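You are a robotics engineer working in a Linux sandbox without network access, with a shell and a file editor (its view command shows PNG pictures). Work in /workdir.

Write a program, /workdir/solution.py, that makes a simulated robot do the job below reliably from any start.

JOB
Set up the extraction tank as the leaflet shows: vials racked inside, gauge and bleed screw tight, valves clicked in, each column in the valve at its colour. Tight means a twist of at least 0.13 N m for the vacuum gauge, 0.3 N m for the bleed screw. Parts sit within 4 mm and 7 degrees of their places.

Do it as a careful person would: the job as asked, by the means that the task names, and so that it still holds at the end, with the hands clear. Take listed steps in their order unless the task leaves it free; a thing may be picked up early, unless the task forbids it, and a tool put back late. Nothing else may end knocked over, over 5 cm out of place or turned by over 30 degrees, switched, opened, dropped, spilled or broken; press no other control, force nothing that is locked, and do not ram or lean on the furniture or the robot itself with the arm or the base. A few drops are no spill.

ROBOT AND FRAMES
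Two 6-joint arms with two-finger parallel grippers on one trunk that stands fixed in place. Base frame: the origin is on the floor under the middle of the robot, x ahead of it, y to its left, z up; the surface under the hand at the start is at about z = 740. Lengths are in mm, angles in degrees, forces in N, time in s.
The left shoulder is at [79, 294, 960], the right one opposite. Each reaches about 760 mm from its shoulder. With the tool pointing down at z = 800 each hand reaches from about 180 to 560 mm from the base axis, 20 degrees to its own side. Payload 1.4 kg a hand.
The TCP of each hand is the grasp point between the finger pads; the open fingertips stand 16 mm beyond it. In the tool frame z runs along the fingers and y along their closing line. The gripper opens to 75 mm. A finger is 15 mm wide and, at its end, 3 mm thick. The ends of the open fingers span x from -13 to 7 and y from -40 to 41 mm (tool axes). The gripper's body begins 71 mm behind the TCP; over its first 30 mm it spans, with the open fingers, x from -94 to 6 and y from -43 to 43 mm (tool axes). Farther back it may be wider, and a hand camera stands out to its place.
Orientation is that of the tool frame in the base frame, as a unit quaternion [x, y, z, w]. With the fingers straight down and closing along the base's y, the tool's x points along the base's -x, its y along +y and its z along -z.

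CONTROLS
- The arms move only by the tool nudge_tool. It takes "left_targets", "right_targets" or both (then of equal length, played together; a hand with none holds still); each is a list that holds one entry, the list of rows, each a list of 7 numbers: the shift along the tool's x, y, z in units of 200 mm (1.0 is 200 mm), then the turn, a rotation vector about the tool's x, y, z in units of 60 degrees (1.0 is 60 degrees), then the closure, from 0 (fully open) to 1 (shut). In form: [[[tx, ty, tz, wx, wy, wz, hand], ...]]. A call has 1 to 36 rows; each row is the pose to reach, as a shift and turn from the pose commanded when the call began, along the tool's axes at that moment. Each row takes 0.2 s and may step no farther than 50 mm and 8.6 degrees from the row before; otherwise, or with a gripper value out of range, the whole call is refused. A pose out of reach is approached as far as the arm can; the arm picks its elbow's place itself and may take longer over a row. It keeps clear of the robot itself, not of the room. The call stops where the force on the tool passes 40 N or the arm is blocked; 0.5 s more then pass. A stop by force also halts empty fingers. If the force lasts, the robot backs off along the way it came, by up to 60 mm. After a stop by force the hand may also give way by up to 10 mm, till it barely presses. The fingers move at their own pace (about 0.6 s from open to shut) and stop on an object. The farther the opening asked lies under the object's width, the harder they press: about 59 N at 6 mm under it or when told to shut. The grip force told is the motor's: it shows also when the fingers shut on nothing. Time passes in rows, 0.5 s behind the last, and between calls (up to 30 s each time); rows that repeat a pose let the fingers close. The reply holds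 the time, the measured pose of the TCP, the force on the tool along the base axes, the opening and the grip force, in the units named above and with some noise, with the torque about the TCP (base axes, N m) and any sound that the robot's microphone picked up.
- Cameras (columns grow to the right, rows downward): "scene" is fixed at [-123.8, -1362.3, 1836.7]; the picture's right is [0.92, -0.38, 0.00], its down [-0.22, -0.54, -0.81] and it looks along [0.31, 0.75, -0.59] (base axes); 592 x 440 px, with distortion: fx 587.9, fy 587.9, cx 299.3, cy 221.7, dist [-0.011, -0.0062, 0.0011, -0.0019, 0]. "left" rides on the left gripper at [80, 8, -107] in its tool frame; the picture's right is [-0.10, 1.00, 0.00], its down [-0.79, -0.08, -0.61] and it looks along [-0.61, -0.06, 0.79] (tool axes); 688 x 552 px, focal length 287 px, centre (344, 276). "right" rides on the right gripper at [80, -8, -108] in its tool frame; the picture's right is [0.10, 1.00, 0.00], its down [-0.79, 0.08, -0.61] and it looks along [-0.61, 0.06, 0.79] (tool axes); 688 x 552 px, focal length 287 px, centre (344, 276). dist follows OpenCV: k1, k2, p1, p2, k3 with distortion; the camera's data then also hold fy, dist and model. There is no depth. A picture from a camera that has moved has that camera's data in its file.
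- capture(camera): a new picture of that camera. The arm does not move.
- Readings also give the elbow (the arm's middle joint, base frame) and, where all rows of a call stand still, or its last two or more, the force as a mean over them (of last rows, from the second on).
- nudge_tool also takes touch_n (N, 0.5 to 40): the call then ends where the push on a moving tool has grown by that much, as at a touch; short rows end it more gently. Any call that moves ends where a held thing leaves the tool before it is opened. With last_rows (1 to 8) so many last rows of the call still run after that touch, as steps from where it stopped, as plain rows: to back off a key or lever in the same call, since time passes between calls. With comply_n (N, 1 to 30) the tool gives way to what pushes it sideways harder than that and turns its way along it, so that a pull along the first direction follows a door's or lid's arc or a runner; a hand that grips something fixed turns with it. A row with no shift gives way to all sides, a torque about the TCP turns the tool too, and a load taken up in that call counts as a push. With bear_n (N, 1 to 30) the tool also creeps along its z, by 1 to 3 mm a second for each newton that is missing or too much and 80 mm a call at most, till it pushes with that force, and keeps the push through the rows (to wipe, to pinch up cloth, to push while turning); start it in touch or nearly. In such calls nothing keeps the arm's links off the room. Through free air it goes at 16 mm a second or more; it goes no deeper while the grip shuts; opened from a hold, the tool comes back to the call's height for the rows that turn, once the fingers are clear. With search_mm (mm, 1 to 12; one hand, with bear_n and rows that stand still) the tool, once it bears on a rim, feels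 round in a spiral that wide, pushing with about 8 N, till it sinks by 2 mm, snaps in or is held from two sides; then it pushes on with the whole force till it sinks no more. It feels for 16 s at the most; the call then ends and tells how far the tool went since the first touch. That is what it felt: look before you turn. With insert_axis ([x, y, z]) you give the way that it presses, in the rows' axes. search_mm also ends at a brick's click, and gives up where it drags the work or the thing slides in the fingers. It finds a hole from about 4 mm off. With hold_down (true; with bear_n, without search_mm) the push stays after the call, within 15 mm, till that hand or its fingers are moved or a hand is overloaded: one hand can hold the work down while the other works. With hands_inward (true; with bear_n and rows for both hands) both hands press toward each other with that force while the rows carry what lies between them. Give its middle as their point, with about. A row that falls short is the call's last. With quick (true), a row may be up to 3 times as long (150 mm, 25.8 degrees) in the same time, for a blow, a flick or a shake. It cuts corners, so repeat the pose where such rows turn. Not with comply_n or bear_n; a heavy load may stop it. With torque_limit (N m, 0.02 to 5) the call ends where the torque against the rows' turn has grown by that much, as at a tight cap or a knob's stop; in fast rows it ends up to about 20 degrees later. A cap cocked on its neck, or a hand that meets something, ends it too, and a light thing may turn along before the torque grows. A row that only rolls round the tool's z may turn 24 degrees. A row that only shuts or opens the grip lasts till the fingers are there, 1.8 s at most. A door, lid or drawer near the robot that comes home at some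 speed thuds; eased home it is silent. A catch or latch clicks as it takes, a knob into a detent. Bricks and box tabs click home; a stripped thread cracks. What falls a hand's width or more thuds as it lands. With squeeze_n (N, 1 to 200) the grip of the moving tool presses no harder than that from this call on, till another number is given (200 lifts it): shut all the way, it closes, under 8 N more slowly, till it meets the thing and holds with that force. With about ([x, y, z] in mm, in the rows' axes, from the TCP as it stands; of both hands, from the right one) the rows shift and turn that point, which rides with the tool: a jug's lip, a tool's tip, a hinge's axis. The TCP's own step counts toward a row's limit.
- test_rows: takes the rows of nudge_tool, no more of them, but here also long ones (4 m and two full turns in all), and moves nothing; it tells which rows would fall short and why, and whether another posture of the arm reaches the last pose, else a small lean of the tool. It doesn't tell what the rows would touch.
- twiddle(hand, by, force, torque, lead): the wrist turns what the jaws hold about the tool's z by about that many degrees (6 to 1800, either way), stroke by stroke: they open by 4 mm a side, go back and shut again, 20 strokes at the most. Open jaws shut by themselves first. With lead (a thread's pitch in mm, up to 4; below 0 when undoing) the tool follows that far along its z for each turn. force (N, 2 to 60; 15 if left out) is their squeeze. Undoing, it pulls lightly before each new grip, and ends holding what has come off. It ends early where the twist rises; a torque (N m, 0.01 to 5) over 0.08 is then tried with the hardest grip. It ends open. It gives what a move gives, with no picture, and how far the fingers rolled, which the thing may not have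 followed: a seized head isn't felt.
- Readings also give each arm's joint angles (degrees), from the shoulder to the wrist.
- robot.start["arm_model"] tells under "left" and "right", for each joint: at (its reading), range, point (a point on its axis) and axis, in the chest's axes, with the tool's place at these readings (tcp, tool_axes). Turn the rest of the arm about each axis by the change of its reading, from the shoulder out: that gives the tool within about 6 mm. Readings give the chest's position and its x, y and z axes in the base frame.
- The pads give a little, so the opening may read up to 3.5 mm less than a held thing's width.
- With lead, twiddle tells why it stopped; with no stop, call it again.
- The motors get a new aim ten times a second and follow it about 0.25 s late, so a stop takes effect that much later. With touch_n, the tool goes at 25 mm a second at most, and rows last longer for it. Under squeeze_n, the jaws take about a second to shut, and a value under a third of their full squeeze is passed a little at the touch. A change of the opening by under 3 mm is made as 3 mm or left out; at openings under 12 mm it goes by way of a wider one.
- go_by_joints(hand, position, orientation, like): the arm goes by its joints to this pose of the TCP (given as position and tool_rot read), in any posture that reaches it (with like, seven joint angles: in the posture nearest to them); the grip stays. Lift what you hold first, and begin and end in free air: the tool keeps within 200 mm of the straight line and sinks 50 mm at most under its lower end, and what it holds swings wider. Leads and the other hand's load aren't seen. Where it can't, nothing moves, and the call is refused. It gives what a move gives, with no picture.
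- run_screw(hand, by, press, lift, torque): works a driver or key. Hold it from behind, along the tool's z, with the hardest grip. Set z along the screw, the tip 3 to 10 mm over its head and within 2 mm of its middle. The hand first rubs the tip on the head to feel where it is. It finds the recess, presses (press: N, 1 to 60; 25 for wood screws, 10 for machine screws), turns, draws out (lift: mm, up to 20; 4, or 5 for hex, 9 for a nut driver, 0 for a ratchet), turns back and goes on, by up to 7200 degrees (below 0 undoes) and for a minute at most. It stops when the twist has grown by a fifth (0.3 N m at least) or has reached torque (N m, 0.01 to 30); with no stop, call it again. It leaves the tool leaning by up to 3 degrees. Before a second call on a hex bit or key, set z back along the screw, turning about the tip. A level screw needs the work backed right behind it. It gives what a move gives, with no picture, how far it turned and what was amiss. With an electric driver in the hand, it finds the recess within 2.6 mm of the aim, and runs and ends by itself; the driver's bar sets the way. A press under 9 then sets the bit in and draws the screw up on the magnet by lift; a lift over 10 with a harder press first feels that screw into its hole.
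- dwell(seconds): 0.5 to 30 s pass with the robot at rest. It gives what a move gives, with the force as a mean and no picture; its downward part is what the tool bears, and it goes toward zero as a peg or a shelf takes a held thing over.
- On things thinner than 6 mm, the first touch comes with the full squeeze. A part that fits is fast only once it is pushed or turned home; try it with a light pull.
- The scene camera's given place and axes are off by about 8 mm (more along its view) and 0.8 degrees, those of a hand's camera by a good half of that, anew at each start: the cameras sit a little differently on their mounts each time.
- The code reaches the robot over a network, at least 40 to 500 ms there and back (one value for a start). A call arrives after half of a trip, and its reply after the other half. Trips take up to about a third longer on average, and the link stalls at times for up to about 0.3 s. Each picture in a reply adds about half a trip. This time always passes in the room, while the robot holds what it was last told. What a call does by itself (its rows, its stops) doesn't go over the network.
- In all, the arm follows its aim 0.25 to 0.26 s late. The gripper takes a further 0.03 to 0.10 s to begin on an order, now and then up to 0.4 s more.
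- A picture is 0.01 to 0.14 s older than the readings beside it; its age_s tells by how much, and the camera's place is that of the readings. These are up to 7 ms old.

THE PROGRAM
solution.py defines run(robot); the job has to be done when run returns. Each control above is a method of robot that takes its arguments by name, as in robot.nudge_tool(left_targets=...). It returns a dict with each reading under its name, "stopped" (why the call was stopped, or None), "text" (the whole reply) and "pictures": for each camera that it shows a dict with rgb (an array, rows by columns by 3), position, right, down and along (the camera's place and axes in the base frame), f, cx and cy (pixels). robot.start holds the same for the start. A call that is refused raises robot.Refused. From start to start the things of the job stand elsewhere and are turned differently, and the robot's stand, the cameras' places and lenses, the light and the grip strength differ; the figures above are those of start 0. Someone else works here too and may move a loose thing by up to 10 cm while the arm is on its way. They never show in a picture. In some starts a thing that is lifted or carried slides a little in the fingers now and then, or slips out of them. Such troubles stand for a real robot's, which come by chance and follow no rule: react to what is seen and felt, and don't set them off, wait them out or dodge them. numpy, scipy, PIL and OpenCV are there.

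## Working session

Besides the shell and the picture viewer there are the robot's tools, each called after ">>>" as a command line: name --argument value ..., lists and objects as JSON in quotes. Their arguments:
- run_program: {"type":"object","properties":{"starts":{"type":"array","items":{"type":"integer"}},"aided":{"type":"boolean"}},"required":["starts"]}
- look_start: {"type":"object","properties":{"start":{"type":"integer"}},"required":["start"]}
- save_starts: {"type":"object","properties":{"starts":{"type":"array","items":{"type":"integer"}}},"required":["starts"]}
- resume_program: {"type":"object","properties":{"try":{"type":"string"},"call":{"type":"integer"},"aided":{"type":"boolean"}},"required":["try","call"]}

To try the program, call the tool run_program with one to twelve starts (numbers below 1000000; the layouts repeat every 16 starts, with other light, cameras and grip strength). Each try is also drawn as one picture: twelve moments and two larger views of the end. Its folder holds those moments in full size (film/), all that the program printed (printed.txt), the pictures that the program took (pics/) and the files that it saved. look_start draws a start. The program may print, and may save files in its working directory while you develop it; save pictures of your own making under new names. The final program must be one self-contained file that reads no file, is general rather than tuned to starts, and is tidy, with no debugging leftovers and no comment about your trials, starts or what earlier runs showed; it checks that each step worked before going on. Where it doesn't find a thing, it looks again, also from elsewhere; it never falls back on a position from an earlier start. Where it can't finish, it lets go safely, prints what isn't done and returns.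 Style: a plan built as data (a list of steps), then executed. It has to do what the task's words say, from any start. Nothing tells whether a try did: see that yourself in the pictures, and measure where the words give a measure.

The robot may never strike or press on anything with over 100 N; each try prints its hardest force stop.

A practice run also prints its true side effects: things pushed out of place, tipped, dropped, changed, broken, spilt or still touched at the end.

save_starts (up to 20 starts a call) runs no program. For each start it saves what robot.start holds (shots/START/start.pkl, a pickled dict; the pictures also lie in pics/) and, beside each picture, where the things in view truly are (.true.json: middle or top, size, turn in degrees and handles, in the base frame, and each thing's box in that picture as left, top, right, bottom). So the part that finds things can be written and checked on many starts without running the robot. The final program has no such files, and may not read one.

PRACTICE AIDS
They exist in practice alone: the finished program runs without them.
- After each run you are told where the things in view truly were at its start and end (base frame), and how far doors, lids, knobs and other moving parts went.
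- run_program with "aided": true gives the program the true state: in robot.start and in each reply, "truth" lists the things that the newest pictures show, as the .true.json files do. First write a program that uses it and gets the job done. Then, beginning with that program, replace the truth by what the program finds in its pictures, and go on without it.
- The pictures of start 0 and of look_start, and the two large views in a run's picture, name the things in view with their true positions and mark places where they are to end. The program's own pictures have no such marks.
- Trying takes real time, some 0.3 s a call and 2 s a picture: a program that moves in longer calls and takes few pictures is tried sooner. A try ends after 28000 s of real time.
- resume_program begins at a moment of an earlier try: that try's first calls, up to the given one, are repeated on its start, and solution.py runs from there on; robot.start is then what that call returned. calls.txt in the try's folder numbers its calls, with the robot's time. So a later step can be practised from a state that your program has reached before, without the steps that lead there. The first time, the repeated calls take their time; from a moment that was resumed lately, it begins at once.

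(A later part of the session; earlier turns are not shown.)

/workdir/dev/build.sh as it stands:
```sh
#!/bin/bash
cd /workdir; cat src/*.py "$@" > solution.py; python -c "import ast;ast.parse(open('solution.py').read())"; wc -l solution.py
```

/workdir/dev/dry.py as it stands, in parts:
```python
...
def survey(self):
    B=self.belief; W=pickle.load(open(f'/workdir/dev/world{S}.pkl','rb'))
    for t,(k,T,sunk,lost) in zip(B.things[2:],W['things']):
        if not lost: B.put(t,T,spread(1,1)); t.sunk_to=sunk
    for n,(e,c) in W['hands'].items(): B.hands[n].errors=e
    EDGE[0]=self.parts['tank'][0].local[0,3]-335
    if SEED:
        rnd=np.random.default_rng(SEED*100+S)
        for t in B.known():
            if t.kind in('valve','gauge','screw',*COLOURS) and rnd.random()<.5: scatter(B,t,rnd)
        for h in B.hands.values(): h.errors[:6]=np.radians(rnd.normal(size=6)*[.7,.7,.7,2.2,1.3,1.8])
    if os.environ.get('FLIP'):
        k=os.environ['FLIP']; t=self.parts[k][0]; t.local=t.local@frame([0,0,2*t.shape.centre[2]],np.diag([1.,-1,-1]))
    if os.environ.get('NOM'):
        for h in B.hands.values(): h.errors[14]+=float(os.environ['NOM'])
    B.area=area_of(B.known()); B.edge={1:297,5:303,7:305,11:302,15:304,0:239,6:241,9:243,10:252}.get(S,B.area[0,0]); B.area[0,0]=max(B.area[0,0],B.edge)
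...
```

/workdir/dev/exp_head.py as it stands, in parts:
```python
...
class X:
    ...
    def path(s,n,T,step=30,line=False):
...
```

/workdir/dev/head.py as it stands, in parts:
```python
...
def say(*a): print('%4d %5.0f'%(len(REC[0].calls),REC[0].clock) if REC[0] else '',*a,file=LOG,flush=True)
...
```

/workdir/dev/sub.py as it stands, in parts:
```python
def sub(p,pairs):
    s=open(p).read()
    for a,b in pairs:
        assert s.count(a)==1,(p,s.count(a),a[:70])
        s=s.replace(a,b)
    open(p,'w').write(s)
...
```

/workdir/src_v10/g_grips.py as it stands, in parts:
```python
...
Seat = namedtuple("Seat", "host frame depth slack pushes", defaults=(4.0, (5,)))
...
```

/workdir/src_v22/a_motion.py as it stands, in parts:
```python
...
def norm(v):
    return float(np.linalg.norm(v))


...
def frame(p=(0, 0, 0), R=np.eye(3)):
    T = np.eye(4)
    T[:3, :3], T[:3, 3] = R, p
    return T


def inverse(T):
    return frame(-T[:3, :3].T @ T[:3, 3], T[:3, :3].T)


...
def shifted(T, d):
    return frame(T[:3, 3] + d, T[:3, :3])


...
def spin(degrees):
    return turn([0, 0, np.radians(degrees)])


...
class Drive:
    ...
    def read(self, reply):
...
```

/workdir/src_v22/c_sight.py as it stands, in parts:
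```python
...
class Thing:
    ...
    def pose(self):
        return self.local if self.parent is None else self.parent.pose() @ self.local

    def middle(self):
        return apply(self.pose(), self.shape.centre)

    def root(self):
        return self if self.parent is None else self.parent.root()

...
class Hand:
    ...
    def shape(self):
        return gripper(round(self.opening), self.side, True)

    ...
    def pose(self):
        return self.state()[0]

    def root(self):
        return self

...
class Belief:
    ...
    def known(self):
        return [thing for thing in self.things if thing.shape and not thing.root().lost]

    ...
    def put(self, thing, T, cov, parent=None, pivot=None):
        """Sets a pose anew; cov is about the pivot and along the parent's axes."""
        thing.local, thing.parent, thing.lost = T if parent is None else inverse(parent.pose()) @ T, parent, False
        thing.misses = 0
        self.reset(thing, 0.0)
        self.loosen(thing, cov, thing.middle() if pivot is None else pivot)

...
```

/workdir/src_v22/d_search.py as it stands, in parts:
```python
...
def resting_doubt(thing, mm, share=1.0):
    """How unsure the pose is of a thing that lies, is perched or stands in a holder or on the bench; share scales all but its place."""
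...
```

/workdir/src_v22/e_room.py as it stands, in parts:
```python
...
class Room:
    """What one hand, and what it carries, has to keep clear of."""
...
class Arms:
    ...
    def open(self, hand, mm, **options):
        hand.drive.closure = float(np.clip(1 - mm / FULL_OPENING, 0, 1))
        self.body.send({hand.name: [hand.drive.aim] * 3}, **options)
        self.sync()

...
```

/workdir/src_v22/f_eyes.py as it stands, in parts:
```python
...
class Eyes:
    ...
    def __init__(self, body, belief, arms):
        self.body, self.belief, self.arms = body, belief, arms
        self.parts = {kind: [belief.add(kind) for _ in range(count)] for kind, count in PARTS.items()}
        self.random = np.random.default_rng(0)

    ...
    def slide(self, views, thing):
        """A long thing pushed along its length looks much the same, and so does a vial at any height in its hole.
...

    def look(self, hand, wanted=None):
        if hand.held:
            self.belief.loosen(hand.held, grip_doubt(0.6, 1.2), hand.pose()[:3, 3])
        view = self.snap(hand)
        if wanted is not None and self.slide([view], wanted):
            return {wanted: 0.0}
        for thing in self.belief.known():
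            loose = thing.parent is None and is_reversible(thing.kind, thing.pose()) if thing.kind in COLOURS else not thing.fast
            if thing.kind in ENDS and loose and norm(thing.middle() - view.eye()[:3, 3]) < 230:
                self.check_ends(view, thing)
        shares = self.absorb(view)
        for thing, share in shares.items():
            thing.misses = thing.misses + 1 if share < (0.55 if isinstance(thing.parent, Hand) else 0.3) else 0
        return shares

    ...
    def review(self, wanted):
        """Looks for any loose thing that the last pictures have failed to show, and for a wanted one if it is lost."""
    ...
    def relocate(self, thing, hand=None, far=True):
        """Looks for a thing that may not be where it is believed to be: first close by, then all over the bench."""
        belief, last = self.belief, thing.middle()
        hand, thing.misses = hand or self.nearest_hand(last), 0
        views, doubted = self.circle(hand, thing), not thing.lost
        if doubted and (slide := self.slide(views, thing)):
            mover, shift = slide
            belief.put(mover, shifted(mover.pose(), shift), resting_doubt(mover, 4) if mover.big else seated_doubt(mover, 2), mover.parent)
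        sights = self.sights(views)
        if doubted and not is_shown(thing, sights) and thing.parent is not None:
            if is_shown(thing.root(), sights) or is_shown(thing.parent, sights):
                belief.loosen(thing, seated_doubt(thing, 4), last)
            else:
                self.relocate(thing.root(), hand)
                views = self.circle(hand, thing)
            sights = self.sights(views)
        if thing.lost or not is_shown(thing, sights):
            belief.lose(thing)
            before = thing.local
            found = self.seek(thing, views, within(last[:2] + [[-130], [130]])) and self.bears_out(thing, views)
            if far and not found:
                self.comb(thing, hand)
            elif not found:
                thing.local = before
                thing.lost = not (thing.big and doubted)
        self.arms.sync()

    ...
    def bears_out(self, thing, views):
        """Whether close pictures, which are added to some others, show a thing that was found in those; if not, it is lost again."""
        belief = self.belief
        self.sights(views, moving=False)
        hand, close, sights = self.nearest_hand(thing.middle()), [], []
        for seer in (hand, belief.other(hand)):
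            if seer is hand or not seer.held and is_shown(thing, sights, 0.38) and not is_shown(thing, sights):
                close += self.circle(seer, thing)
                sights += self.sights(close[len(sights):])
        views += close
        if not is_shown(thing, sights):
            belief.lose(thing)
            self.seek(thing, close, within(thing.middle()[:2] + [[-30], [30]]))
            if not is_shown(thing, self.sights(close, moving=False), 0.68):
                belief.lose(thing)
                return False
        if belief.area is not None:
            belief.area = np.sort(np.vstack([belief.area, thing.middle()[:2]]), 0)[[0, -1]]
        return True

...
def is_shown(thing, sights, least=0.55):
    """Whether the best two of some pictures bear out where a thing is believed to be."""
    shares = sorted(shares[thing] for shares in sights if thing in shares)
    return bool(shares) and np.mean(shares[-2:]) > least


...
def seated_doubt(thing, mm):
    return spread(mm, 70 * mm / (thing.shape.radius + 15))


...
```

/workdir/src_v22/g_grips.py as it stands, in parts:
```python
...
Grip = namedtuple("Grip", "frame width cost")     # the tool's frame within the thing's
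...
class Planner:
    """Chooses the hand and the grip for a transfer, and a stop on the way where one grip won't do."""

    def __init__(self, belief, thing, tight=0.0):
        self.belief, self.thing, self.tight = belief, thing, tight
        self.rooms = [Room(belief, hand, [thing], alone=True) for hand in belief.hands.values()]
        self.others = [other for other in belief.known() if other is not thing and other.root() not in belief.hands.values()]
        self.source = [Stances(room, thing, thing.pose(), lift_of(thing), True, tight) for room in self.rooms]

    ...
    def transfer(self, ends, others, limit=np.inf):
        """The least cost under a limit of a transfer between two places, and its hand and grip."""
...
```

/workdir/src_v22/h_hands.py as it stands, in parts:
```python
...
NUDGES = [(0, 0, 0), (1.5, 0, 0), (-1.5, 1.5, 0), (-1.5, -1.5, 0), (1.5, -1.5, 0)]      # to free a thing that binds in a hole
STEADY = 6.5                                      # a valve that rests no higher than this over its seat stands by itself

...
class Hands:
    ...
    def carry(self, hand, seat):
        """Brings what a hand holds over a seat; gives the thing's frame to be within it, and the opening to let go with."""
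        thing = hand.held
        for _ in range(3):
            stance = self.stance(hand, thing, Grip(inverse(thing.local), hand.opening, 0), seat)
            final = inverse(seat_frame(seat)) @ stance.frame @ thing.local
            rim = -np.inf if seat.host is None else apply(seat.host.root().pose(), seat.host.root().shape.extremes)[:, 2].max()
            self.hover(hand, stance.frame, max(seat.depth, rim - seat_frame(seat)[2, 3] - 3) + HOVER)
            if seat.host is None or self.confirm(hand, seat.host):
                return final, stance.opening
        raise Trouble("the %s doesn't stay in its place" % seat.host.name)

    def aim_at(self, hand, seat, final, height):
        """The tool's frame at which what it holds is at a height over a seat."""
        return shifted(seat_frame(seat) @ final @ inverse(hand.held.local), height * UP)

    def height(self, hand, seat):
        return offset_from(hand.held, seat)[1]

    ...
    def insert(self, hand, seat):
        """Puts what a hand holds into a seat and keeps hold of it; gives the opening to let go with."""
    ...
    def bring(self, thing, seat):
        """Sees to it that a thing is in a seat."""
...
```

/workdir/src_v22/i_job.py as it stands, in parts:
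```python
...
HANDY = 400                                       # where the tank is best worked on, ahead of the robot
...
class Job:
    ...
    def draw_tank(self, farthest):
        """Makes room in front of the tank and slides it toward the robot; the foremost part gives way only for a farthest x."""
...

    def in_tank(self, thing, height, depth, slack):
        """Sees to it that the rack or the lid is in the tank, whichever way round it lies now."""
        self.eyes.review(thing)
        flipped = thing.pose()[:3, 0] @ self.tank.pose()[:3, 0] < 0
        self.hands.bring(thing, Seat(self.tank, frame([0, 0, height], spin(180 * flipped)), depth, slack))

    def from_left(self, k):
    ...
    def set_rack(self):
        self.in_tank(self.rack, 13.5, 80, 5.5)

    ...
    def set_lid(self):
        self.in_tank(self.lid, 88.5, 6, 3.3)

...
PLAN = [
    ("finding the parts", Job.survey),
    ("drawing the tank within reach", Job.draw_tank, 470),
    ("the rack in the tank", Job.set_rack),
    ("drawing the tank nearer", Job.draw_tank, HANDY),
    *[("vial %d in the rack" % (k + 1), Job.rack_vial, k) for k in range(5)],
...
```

```bash
cd /workdir; cat dev/sub.py; cat > /tmp/p1.py <<'EOF'
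import sys; sys.path.insert(0,'/workdir/dev')
from sub import *
sub('/workdir/src/g_grips.py',[
('''    def __init__(self, belief, thing, tight=0.0):
        self.belief, self.thing, self.tight = belief, thing, tight
        self.rooms = [Room(belief, hand, [thing], alone=True) for hand in belief.hands.values()]
''','''    def __init__(self, belief, thing, tight=0.0, without=()):
        self.belief, self.thing, self.tight = belief, thing, tight
        self.rooms = [Room(belief, hand, [thing, *without], alone=True) for hand in belief.hands.values()]
''')])
sub('/workdir/src/h_hands.py',[
('''        for _ in range(3):
            for tight in (0, -2.5):
                plan = Planner(self.belief, thing, tight).plan(seat, keep_off, aside)
                if plan:
                    return plan[1:]
            near = [other for other in self.belief.known() if not other.big and other is not thing and other.parent is None]
            for other in sorted(near, key=lambda other: norm(other.middle() - thing.middle()))[:3]:
                plan = Planner(self.belief, other).plan(None, lambda places: np.linalg.norm(places - thing.middle()[:2], axis=1) < 130, True)
                if plan and norm(other.middle() - thing.middle()) < thing.shape.radius + 90:
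                    self.transfer(plan[1], other, *plan[2:])
                    break
''','''        for _ in range(3):
            for tight in (0, TIGHTEST):
                plan = Planner(self.belief, thing, tight).plan(seat, keep_off, aside)
                if plan:
                    return plan[1:]
            near = [other for other in self.belief.known() if not other.big and other is not thing and other.parent is None
                    and norm(other.middle() - thing.middle()) < thing.shape.radius + 90]
            if not Planner(self.belief, thing, TIGHTEST, near).plan(seat, keep_off, aside):
                break
            for other in sorted(near, key=lambda other: norm(other.middle() - thing.middle()))[:3]:
                plan = Planner(self.belief, other).plan(None, lambda places: np.linalg.norm(places - thing.middle()[:2], axis=1) < 130, True)
                if plan:
                    self.transfer(plan[1], other, *plan[2:])
                    break
'''),
('''STEADY = 6.5 ''','''TIGHTEST = -2.5                                   # the least clearance to plan with, where there is no better way
STEADY = 6.5 '''),
('''        thing = hand.held
        for _ in range(3):
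            stance = self.stance(hand, thing, Grip(inverse(thing.local), hand.opening, 0), seat)
''','''        thing = hand.held
        if seat.host is not None and seat.host.root().misses > 1:
            self.eyes.relocate(seat.host.root())
        for _ in range(3):
            stance = self.stance(hand, thing, Grip(inverse(thing.local), hand.opening, 0), seat)
''')])
sub('/workdir/src/f_eyes.py',[
('''    def look(self, hand, wanted=None):
''','''    def follow_slide(self, views, thing):
        """Takes it in if some pictures show that a thing has slid; says whether they do."""
        if slide := self.slide(views, thing):
            mover, shift = slide
            doubt = resting_doubt(mover, 4) if mover.big else seated_doubt(mover, 2)
            self.belief.put(mover, shifted(mover.pose(), shift), doubt, mover.parent)
        return bool(slide)

    def look(self, hand, wanted=None):
'''),
('''        if doubted and (slide := self.slide(views, thing)):
            mover, shift = slide
            belief.put(mover, shifted(mover.pose(), shift), resting_doubt(mover, 4) if mover.big else seated_doubt(mover, 2), mover.parent)
''','''        if doubted:
            self.follow_slide(views, thing)
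'''),
('''        views += close
        if not is_shown(thing, sights):
''','''        views += close
        if thing.big and self.follow_slide(close, thing):
            sights = self.sights(close)
        if not is_shown(thing, sights):
''')])
sub('/workdir/src/i_job.py',[
('''    def in_tank(self, thing, height, depth, slack):
        """Sees to it that the rack or the lid is in the tank, whichever way round it lies now."""
        self.eyes.review(thing)
        flipped = thing.pose()[:3, 0] @ self.tank.pose()[:3, 0] < 0
        self.hands.bring(thing, Seat(self.tank, frame([0, 0, height], spin(180 * flipped)), depth, slack))
''','''    def in_tank(self, thing, height, depth, slack, farthest):
        """Sees to it that the rack or the lid is in the tank, whichever way round it lies now.

        A tank that is out of reach for that, or beyond a farthest x, is drawn nearer first."""
        self.eyes.review(thing)
        flipped, ahead = thing.pose()[:3, 0] @ self.tank.pose()[:3, 0] < 0, self.tank.middle()[0]
        seat = Seat(self.tank, frame([0, 0, height], spin(180 * flipped)), depth, slack)
        if thing.parent is None and (ahead > farthest or not Planner(self.belief, thing, TIGHTEST).plan(seat)):
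            self.draw_tank(np.clip(ahead - 25, HANDY, farthest - 45))
        self.hands.bring(thing, seat)
'''),
('self.in_tank(self.rack, 13.5, 80, 5.5)','self.in_tank(self.rack, 13.5, 80, 5.5, 495)'),
('self.in_tank(self.lid, 88.5, 6, 3.3)','self.in_tank(self.lid, 88.5, 6, 3.3, HANDY + 45)'),
])
EOF
python /tmp/p1.py; diff -r src src_v22 | grep -c "^[<>]"; cat dev/dry.py
```

```text
def sub(p,pairs):
    s=open(p).read()
    for a,b in pairs:
        assert s.count(a)==1,(p,s.count(a),a[:70])
        s=s.replace(a,b)
    open(p,'w').write(s)
def between(p,a,b,new):
    s=open(p).read(); i=s.index(a); j=s.index(b,i+1); open(p,'w').write(s[:i]+new+s[j:])
48
"""dry run of the plan on a saved world: ideal arms, no pictures. args: S or S:seed (a loose thing is moved now and then)"""
import sys,pickle,glob,os
src=''.join(open(f).read() for f in sorted(glob.glob('/workdir/%s/*.py'%os.environ.get('SRC','src'))))
open('/tmp/all.py','w').write(src); os.chdir('/tmp'); exec(compile(src,'/tmp/all.py','exec'))
WIDTH=[0]
def follow(self,paths,wrenches=None,slop=0,**o):
    for n,p in paths.items():
        d=self.drives[n]; d.q=d.aim=d.motors=np.array(p[-1]); d.opening=WIDTH[0] if d.closure>=1 else 75*(1-d.closure)
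        d.torque=np.array([0,0,.2+(TURNS.pop() if 'torque_limit' in o and TURNS else 'torque_limit' in o)])
        assert d.q.shape==(6,)
    return True
TURNS=[]
Body.follow=follow
Body.send=lambda s,aims,**o:follow(s,aims)
Body.take=lambda s,r:r
Eyes.look=lambda s,h,*a,**k:{}
Eyes.snap=lambda s,h:None
Eyes.has_come_along=lambda *a:False
Eyes.slide=lambda *a:None
Eyes.absorb=lambda s,v,*a,**k:{t:1 for t in s.belief.known()}
_g=Hands.shut
def shut(s,h,g,*a,**k): WIDTH[0]=g.width; return _g(s,h,g,*a,**k)
Hands.shut=shut
_p=Hands.press
def press(s,h,pushes): _p(s,h,pushes); s.body.snaps+=len(pushes)>1
Hands.press=press
_d=Hands.draw
def draw(s,*a,**k): WIDTH[0]=7; return _d(s,*a,**k)
Hands.draw=draw
_t=Hands.screw_down
def screw_down(s,t,seat,tq): TURNS[:]=[0,0]; h=_t(s,t,seat,tq); t.local=seat.frame; return h
Hands.screw_down=screw_down
EDGE=[0]
def scatter(B,t,rnd,far=100):
    "someone moves a loose thing"
    T=t.pose(); others=[o for o in B.known() if o is not t]
    for _ in range(200):
        a=rnd.uniform(0,6.3); d=rnd.uniform(40,far)*np.array([np.cos(a),np.sin(a),0]); N=turned(T,t.middle(),rnd.uniform(-1,1)*(15 if t.big else 180)); N=shifted(N,d)
        if t.sunk_to>BENCH+5 and not t.big: return
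        c=apply(N,t.shape.cloud)
        if c[:,0].min()>EDGE[0]+10 and c[:,0].max()<720 and all(o.shape.distance(apply(inverse(o.pose()),c)).min()>6 for o in others): t.local=N; say('SCATTER',t.kind,t.middle()); return
def survey(self):
    B=self.belief; W=pickle.load(open(f'/workdir/dev/world{S}.pkl','rb'))
    for t,(k,T,sunk,lost) in zip(B.things[2:],W['things']):
        if not lost: B.put(t,T,spread(1,1)); t.sunk_to=sunk
    for n,(e,c) in W['hands'].items(): B.hands[n].errors=e
    EDGE[0]=self.parts['tank'][0].local[0,3]-335
    if SEED:
        rnd=np.random.default_rng(SEED*100+S)
        for t in B.known():
            if t.kind in('valve','gauge','screw',*COLOURS) and rnd.random()<.5: scatter(B,t,rnd)
        for h in B.hands.values(): h.errors[:6]=np.radians(rnd.normal(size=6)*[.7,.7,.7,2.2,1.3,1.8])
    if os.environ.get('FLIP'):
        k=os.environ['FLIP']; t=self.parts[k][0]; t.local=t.local@frame([0,0,2*t.shape.centre[2]],np.diag([1.,-1,-1]))
    if os.environ.get('NOM'):
        for h in B.hands.values(): h.errors[14]+=float(os.environ['NOM'])
    B.area=area_of(B.known()); B.edge={1:297,5:303,7:305,11:302,15:304,0:239,6:241,9:243,10:252}.get(S,B.area[0,0]); B.area[0,0]=max(B.area[0,0],B.edge)
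Eyes.survey=survey
exec(compile(open('/workdir/dev/head.py').read(),'/workdir/dev/head.py','exec'))
class Fake:
    Refused=KeyError
    def __init__(s,st): s.start=st
    def __getattr__(s,n): return lambda **k:dict(text='',stopped=None)
for A in sys.argv[1:]:
    S,SEED=map(int,(A+':0').split(':')[:2])
    LOG=open(f'/tmp/{os.environ.get("SRC","")}dry{A}.txt','w'); _print('==',A,flush=True); execute(Fake(pickle.load(open(f'/workdir/shots/{S}/start.pkl','rb'))),PLAN[:13] if os.environ.get('FLIP') else PLAN)
```

```bash
cd /workdir/dev; python - <<'EOF'
s=open('dry.py').read()
if 'PUSHED' not in s:
    s=s.replace("class Fake:","""if os.environ.get('PUSHED'):
    def pushed(job):
        job.tank.local=shifted(job.tank.local,np.array([75,0,0.])); say('PUSHED to',job.tank.middle())
    PLAN.insert(int(os.environ['PUSHED']),('pushed',pushed)); del PLAN[14:]
class Fake:""")
    open('dry.py','w').write(s)
EOF
export OPENBLAS_NUM_THREADS=1; (PUSHED=2 python dry.py 9 2 5 > /tmp/o1.txt 2>&1; for s in 9 2 5; do grep -h "STEP\|drawn\|PUSHED\|PRINT\|NO PLAN\|BUG" /tmp/dry$s.txt | cut -c1-130 | head -16; done) ; cat /tmp/o1.txt
```

```text
   0     0 STEP finding the parts
   0     0 STEP drawing the tank within reach
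   0     0  drawn [594.4 -30.6 741.1] -> [470.1 -35.7 741.1] goal [470.  -35.6 740. ] yaw -90.0
   0     0 STEP pushed
   0     0 PUSHED to [545.  -35.6 787.5]
   0     0 STEP the rack in the tank
   0     0  drawn [545.1 -35.7 741.1] -> [450.1 -35.8 741.1] goal [450.  -35.7 740. ] yaw -90.0
   0     0 STEP drawing the tank nearer
   0     0  drawn [450.1 -35.8 741.1] -> [400.1 -50.8 741.1] goal [400.  -50.8 740. ] yaw -90.0
   0     0 STEP vial 1 in the rack
   0     0 STEP vial 2 in the rack
   0     0 STEP vial 3 in the rack
   0     0 STEP vial 4 in the rack
   0     0 STEP vial 5 in the rack
   0     0 STEP checking the vials
   0     0 STEP the lid on the tank
   0     0 STEP finding the parts
   0     0 STEP drawing the tank within reach
   0     0  drawn [475.3 -16.2 740.9] -> [413.9 -16.3 740.9] goal [413.9 -16.2 740. ] yaw 90.0
   0     0 STEP pushed
   0     0 PUSHED to [488.9 -16.3 787.3]
   0     0 STEP the rack in the tank
   0     0 STEP drawing the tank nearer
   0     0  drawn [488.9 -16.3 740.9] -> [400.  -16.5 740.9] goal [400.  -16.3 740. ] yaw 90.0
   0     0 STEP vial 1 in the rack
   0     0 STEP vial 2 in the rack
   0     0 STEP vial 3 in the rack
   0     0 STEP vial 4 in the rack
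   0     0 STEP vial 5 in the rack
   0     0 STEP checking the vials
   0     0 STEP the lid on the tank
   0     0 STEP the vacuum gauge screwed tight
   0     0 STEP finding the parts
   0     0 STEP drawing the tank within reach
   0     0  drawn [ 656.8 -168.6  740.7] -> [ 494.1 -183.7  740.7] goal [ 494.1 -183.6  740. ] yaw -90.0
   0     0 STEP pushed
   0     0 PUSHED to [ 569.1 -183.6  787.1]
   0     0 STEP the rack in the tank
   0     0  drawn [ 569.1 -183.7  740.7] -> [ 492.7 -183.8  740.7] goal [ 492.7 -183.7  740. ] yaw -90.0
   0     0 STEP drawing the tank nearer
   0     0  drawn [ 492.7 -183.8  740.7] -> [ 421.6 -189.   740.7] goal [ 421.6 -188.8  740. ] yaw -90.0
   0     0 STEP vial 1 in the rack
   0     0 STEP vial 2 in the rack
   0     0 STEP vial 3 in the rack
   0     0 STEP vial 4 in the rack
   0     0 STEP vial 5 in the rack
   0     0 STEP checking the vials
   0     0 STEP the lid on the tank
== 9
clock 0 pics 0 cpu 12
== 2
clock 0 pics 0 cpu 30
== 5
clock 0 pics 0 cpu 42
```

```bash
cd /workdir/dev; export OPENBLAS_NUM_THREADS=1; (PUSHED=4 python dry.py 1 10 3 > /tmp/o2.txt 2>&1; for s in 1 10 3; do grep -h "STEP the\|drawn\|PUSHED\|PRINT\|NO PLAN\|BUG" /tmp/dry$s.txt | cut -c1-130 | head -16; done) ; cat /tmp/o2.txt
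```

```text
   0     0  drawn [ 611.4 -214.7  741. ] -> [ 488.1 -229.9  741. ] goal [ 488.  -229.7  740. ] yaw -90.0
   0     0 STEP the rack in the tank
   0     0  drawn [ 488.1 -229.9  741. ] -> [ 418.2 -245.1  741. ] goal [ 418.2 -244.9  740. ] yaw -90.0
   0     0 PUSHED to [ 493.2 -245.   787.4]
   0     0 STEP the lid on the tank
   0     0  drawn [ 493.2 -245.1  741. ] -> [ 418.1 -245.2  741. ] goal [ 418.  -245.1  740. ] yaw -90.0
   0     0 STEP the vacuum gauge screwed tight
   0     0 STEP the bleed screw screwed tight
   0     0  drawn [607.7 -83.4 740.6] -> [470.3 -83.7 740.6] goal [470.  -83.4 740. ] yaw 90.0
   0     0 STEP the rack in the tank
   0     0  drawn [470.3 -83.7 740.6] -> [400.3 -89.  740.6] goal [400.  -88.7 740. ] yaw 90.0
   0     0 PUSHED to [475.1 -88.8 787. ]
   0     0 STEP the lid on the tank
   0     0  drawn [475.3 -89.  740.6] -> [400.3 -89.4 740.6] goal [400. -89. 740.] yaw 90.0
   0     0 STEP the vacuum gauge screwed tight
   0     0 STEP the bleed screw screwed tight
   0     0  drawn [465.  -23.5 741.1] -> [400.3 -23.7 741.1] goal [400.  -23.5 740. ] yaw 90.0
   0     0 STEP the rack in the tank
   0     0 PUSHED to [475.1 -23.6 787.4]
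   0     0 STEP the lid on the tank
   0     0  drawn [475.3 -23.7 741.1] -> [400.3 -23.8 741.1] goal [400.  -23.7 740. ] yaw 90.0
   0     0 STEP the vacuum gauge screwed tight
   0     0 STEP the bleed screw screwed tight
== 1
clock 0 pics 0 cpu 16
== 10
clock 0 pics 0 cpu 34
== 3
clock 0 pics 0 cpu 46
```

```bash
cd /workdir; cp -r src src_v23; dev/build.sh dev/head.py; python -c "import ast;ast.parse(open('solution.py').read())"; wc -l solution.py
```

```text
3108 solution.py
3108 solution.py
```

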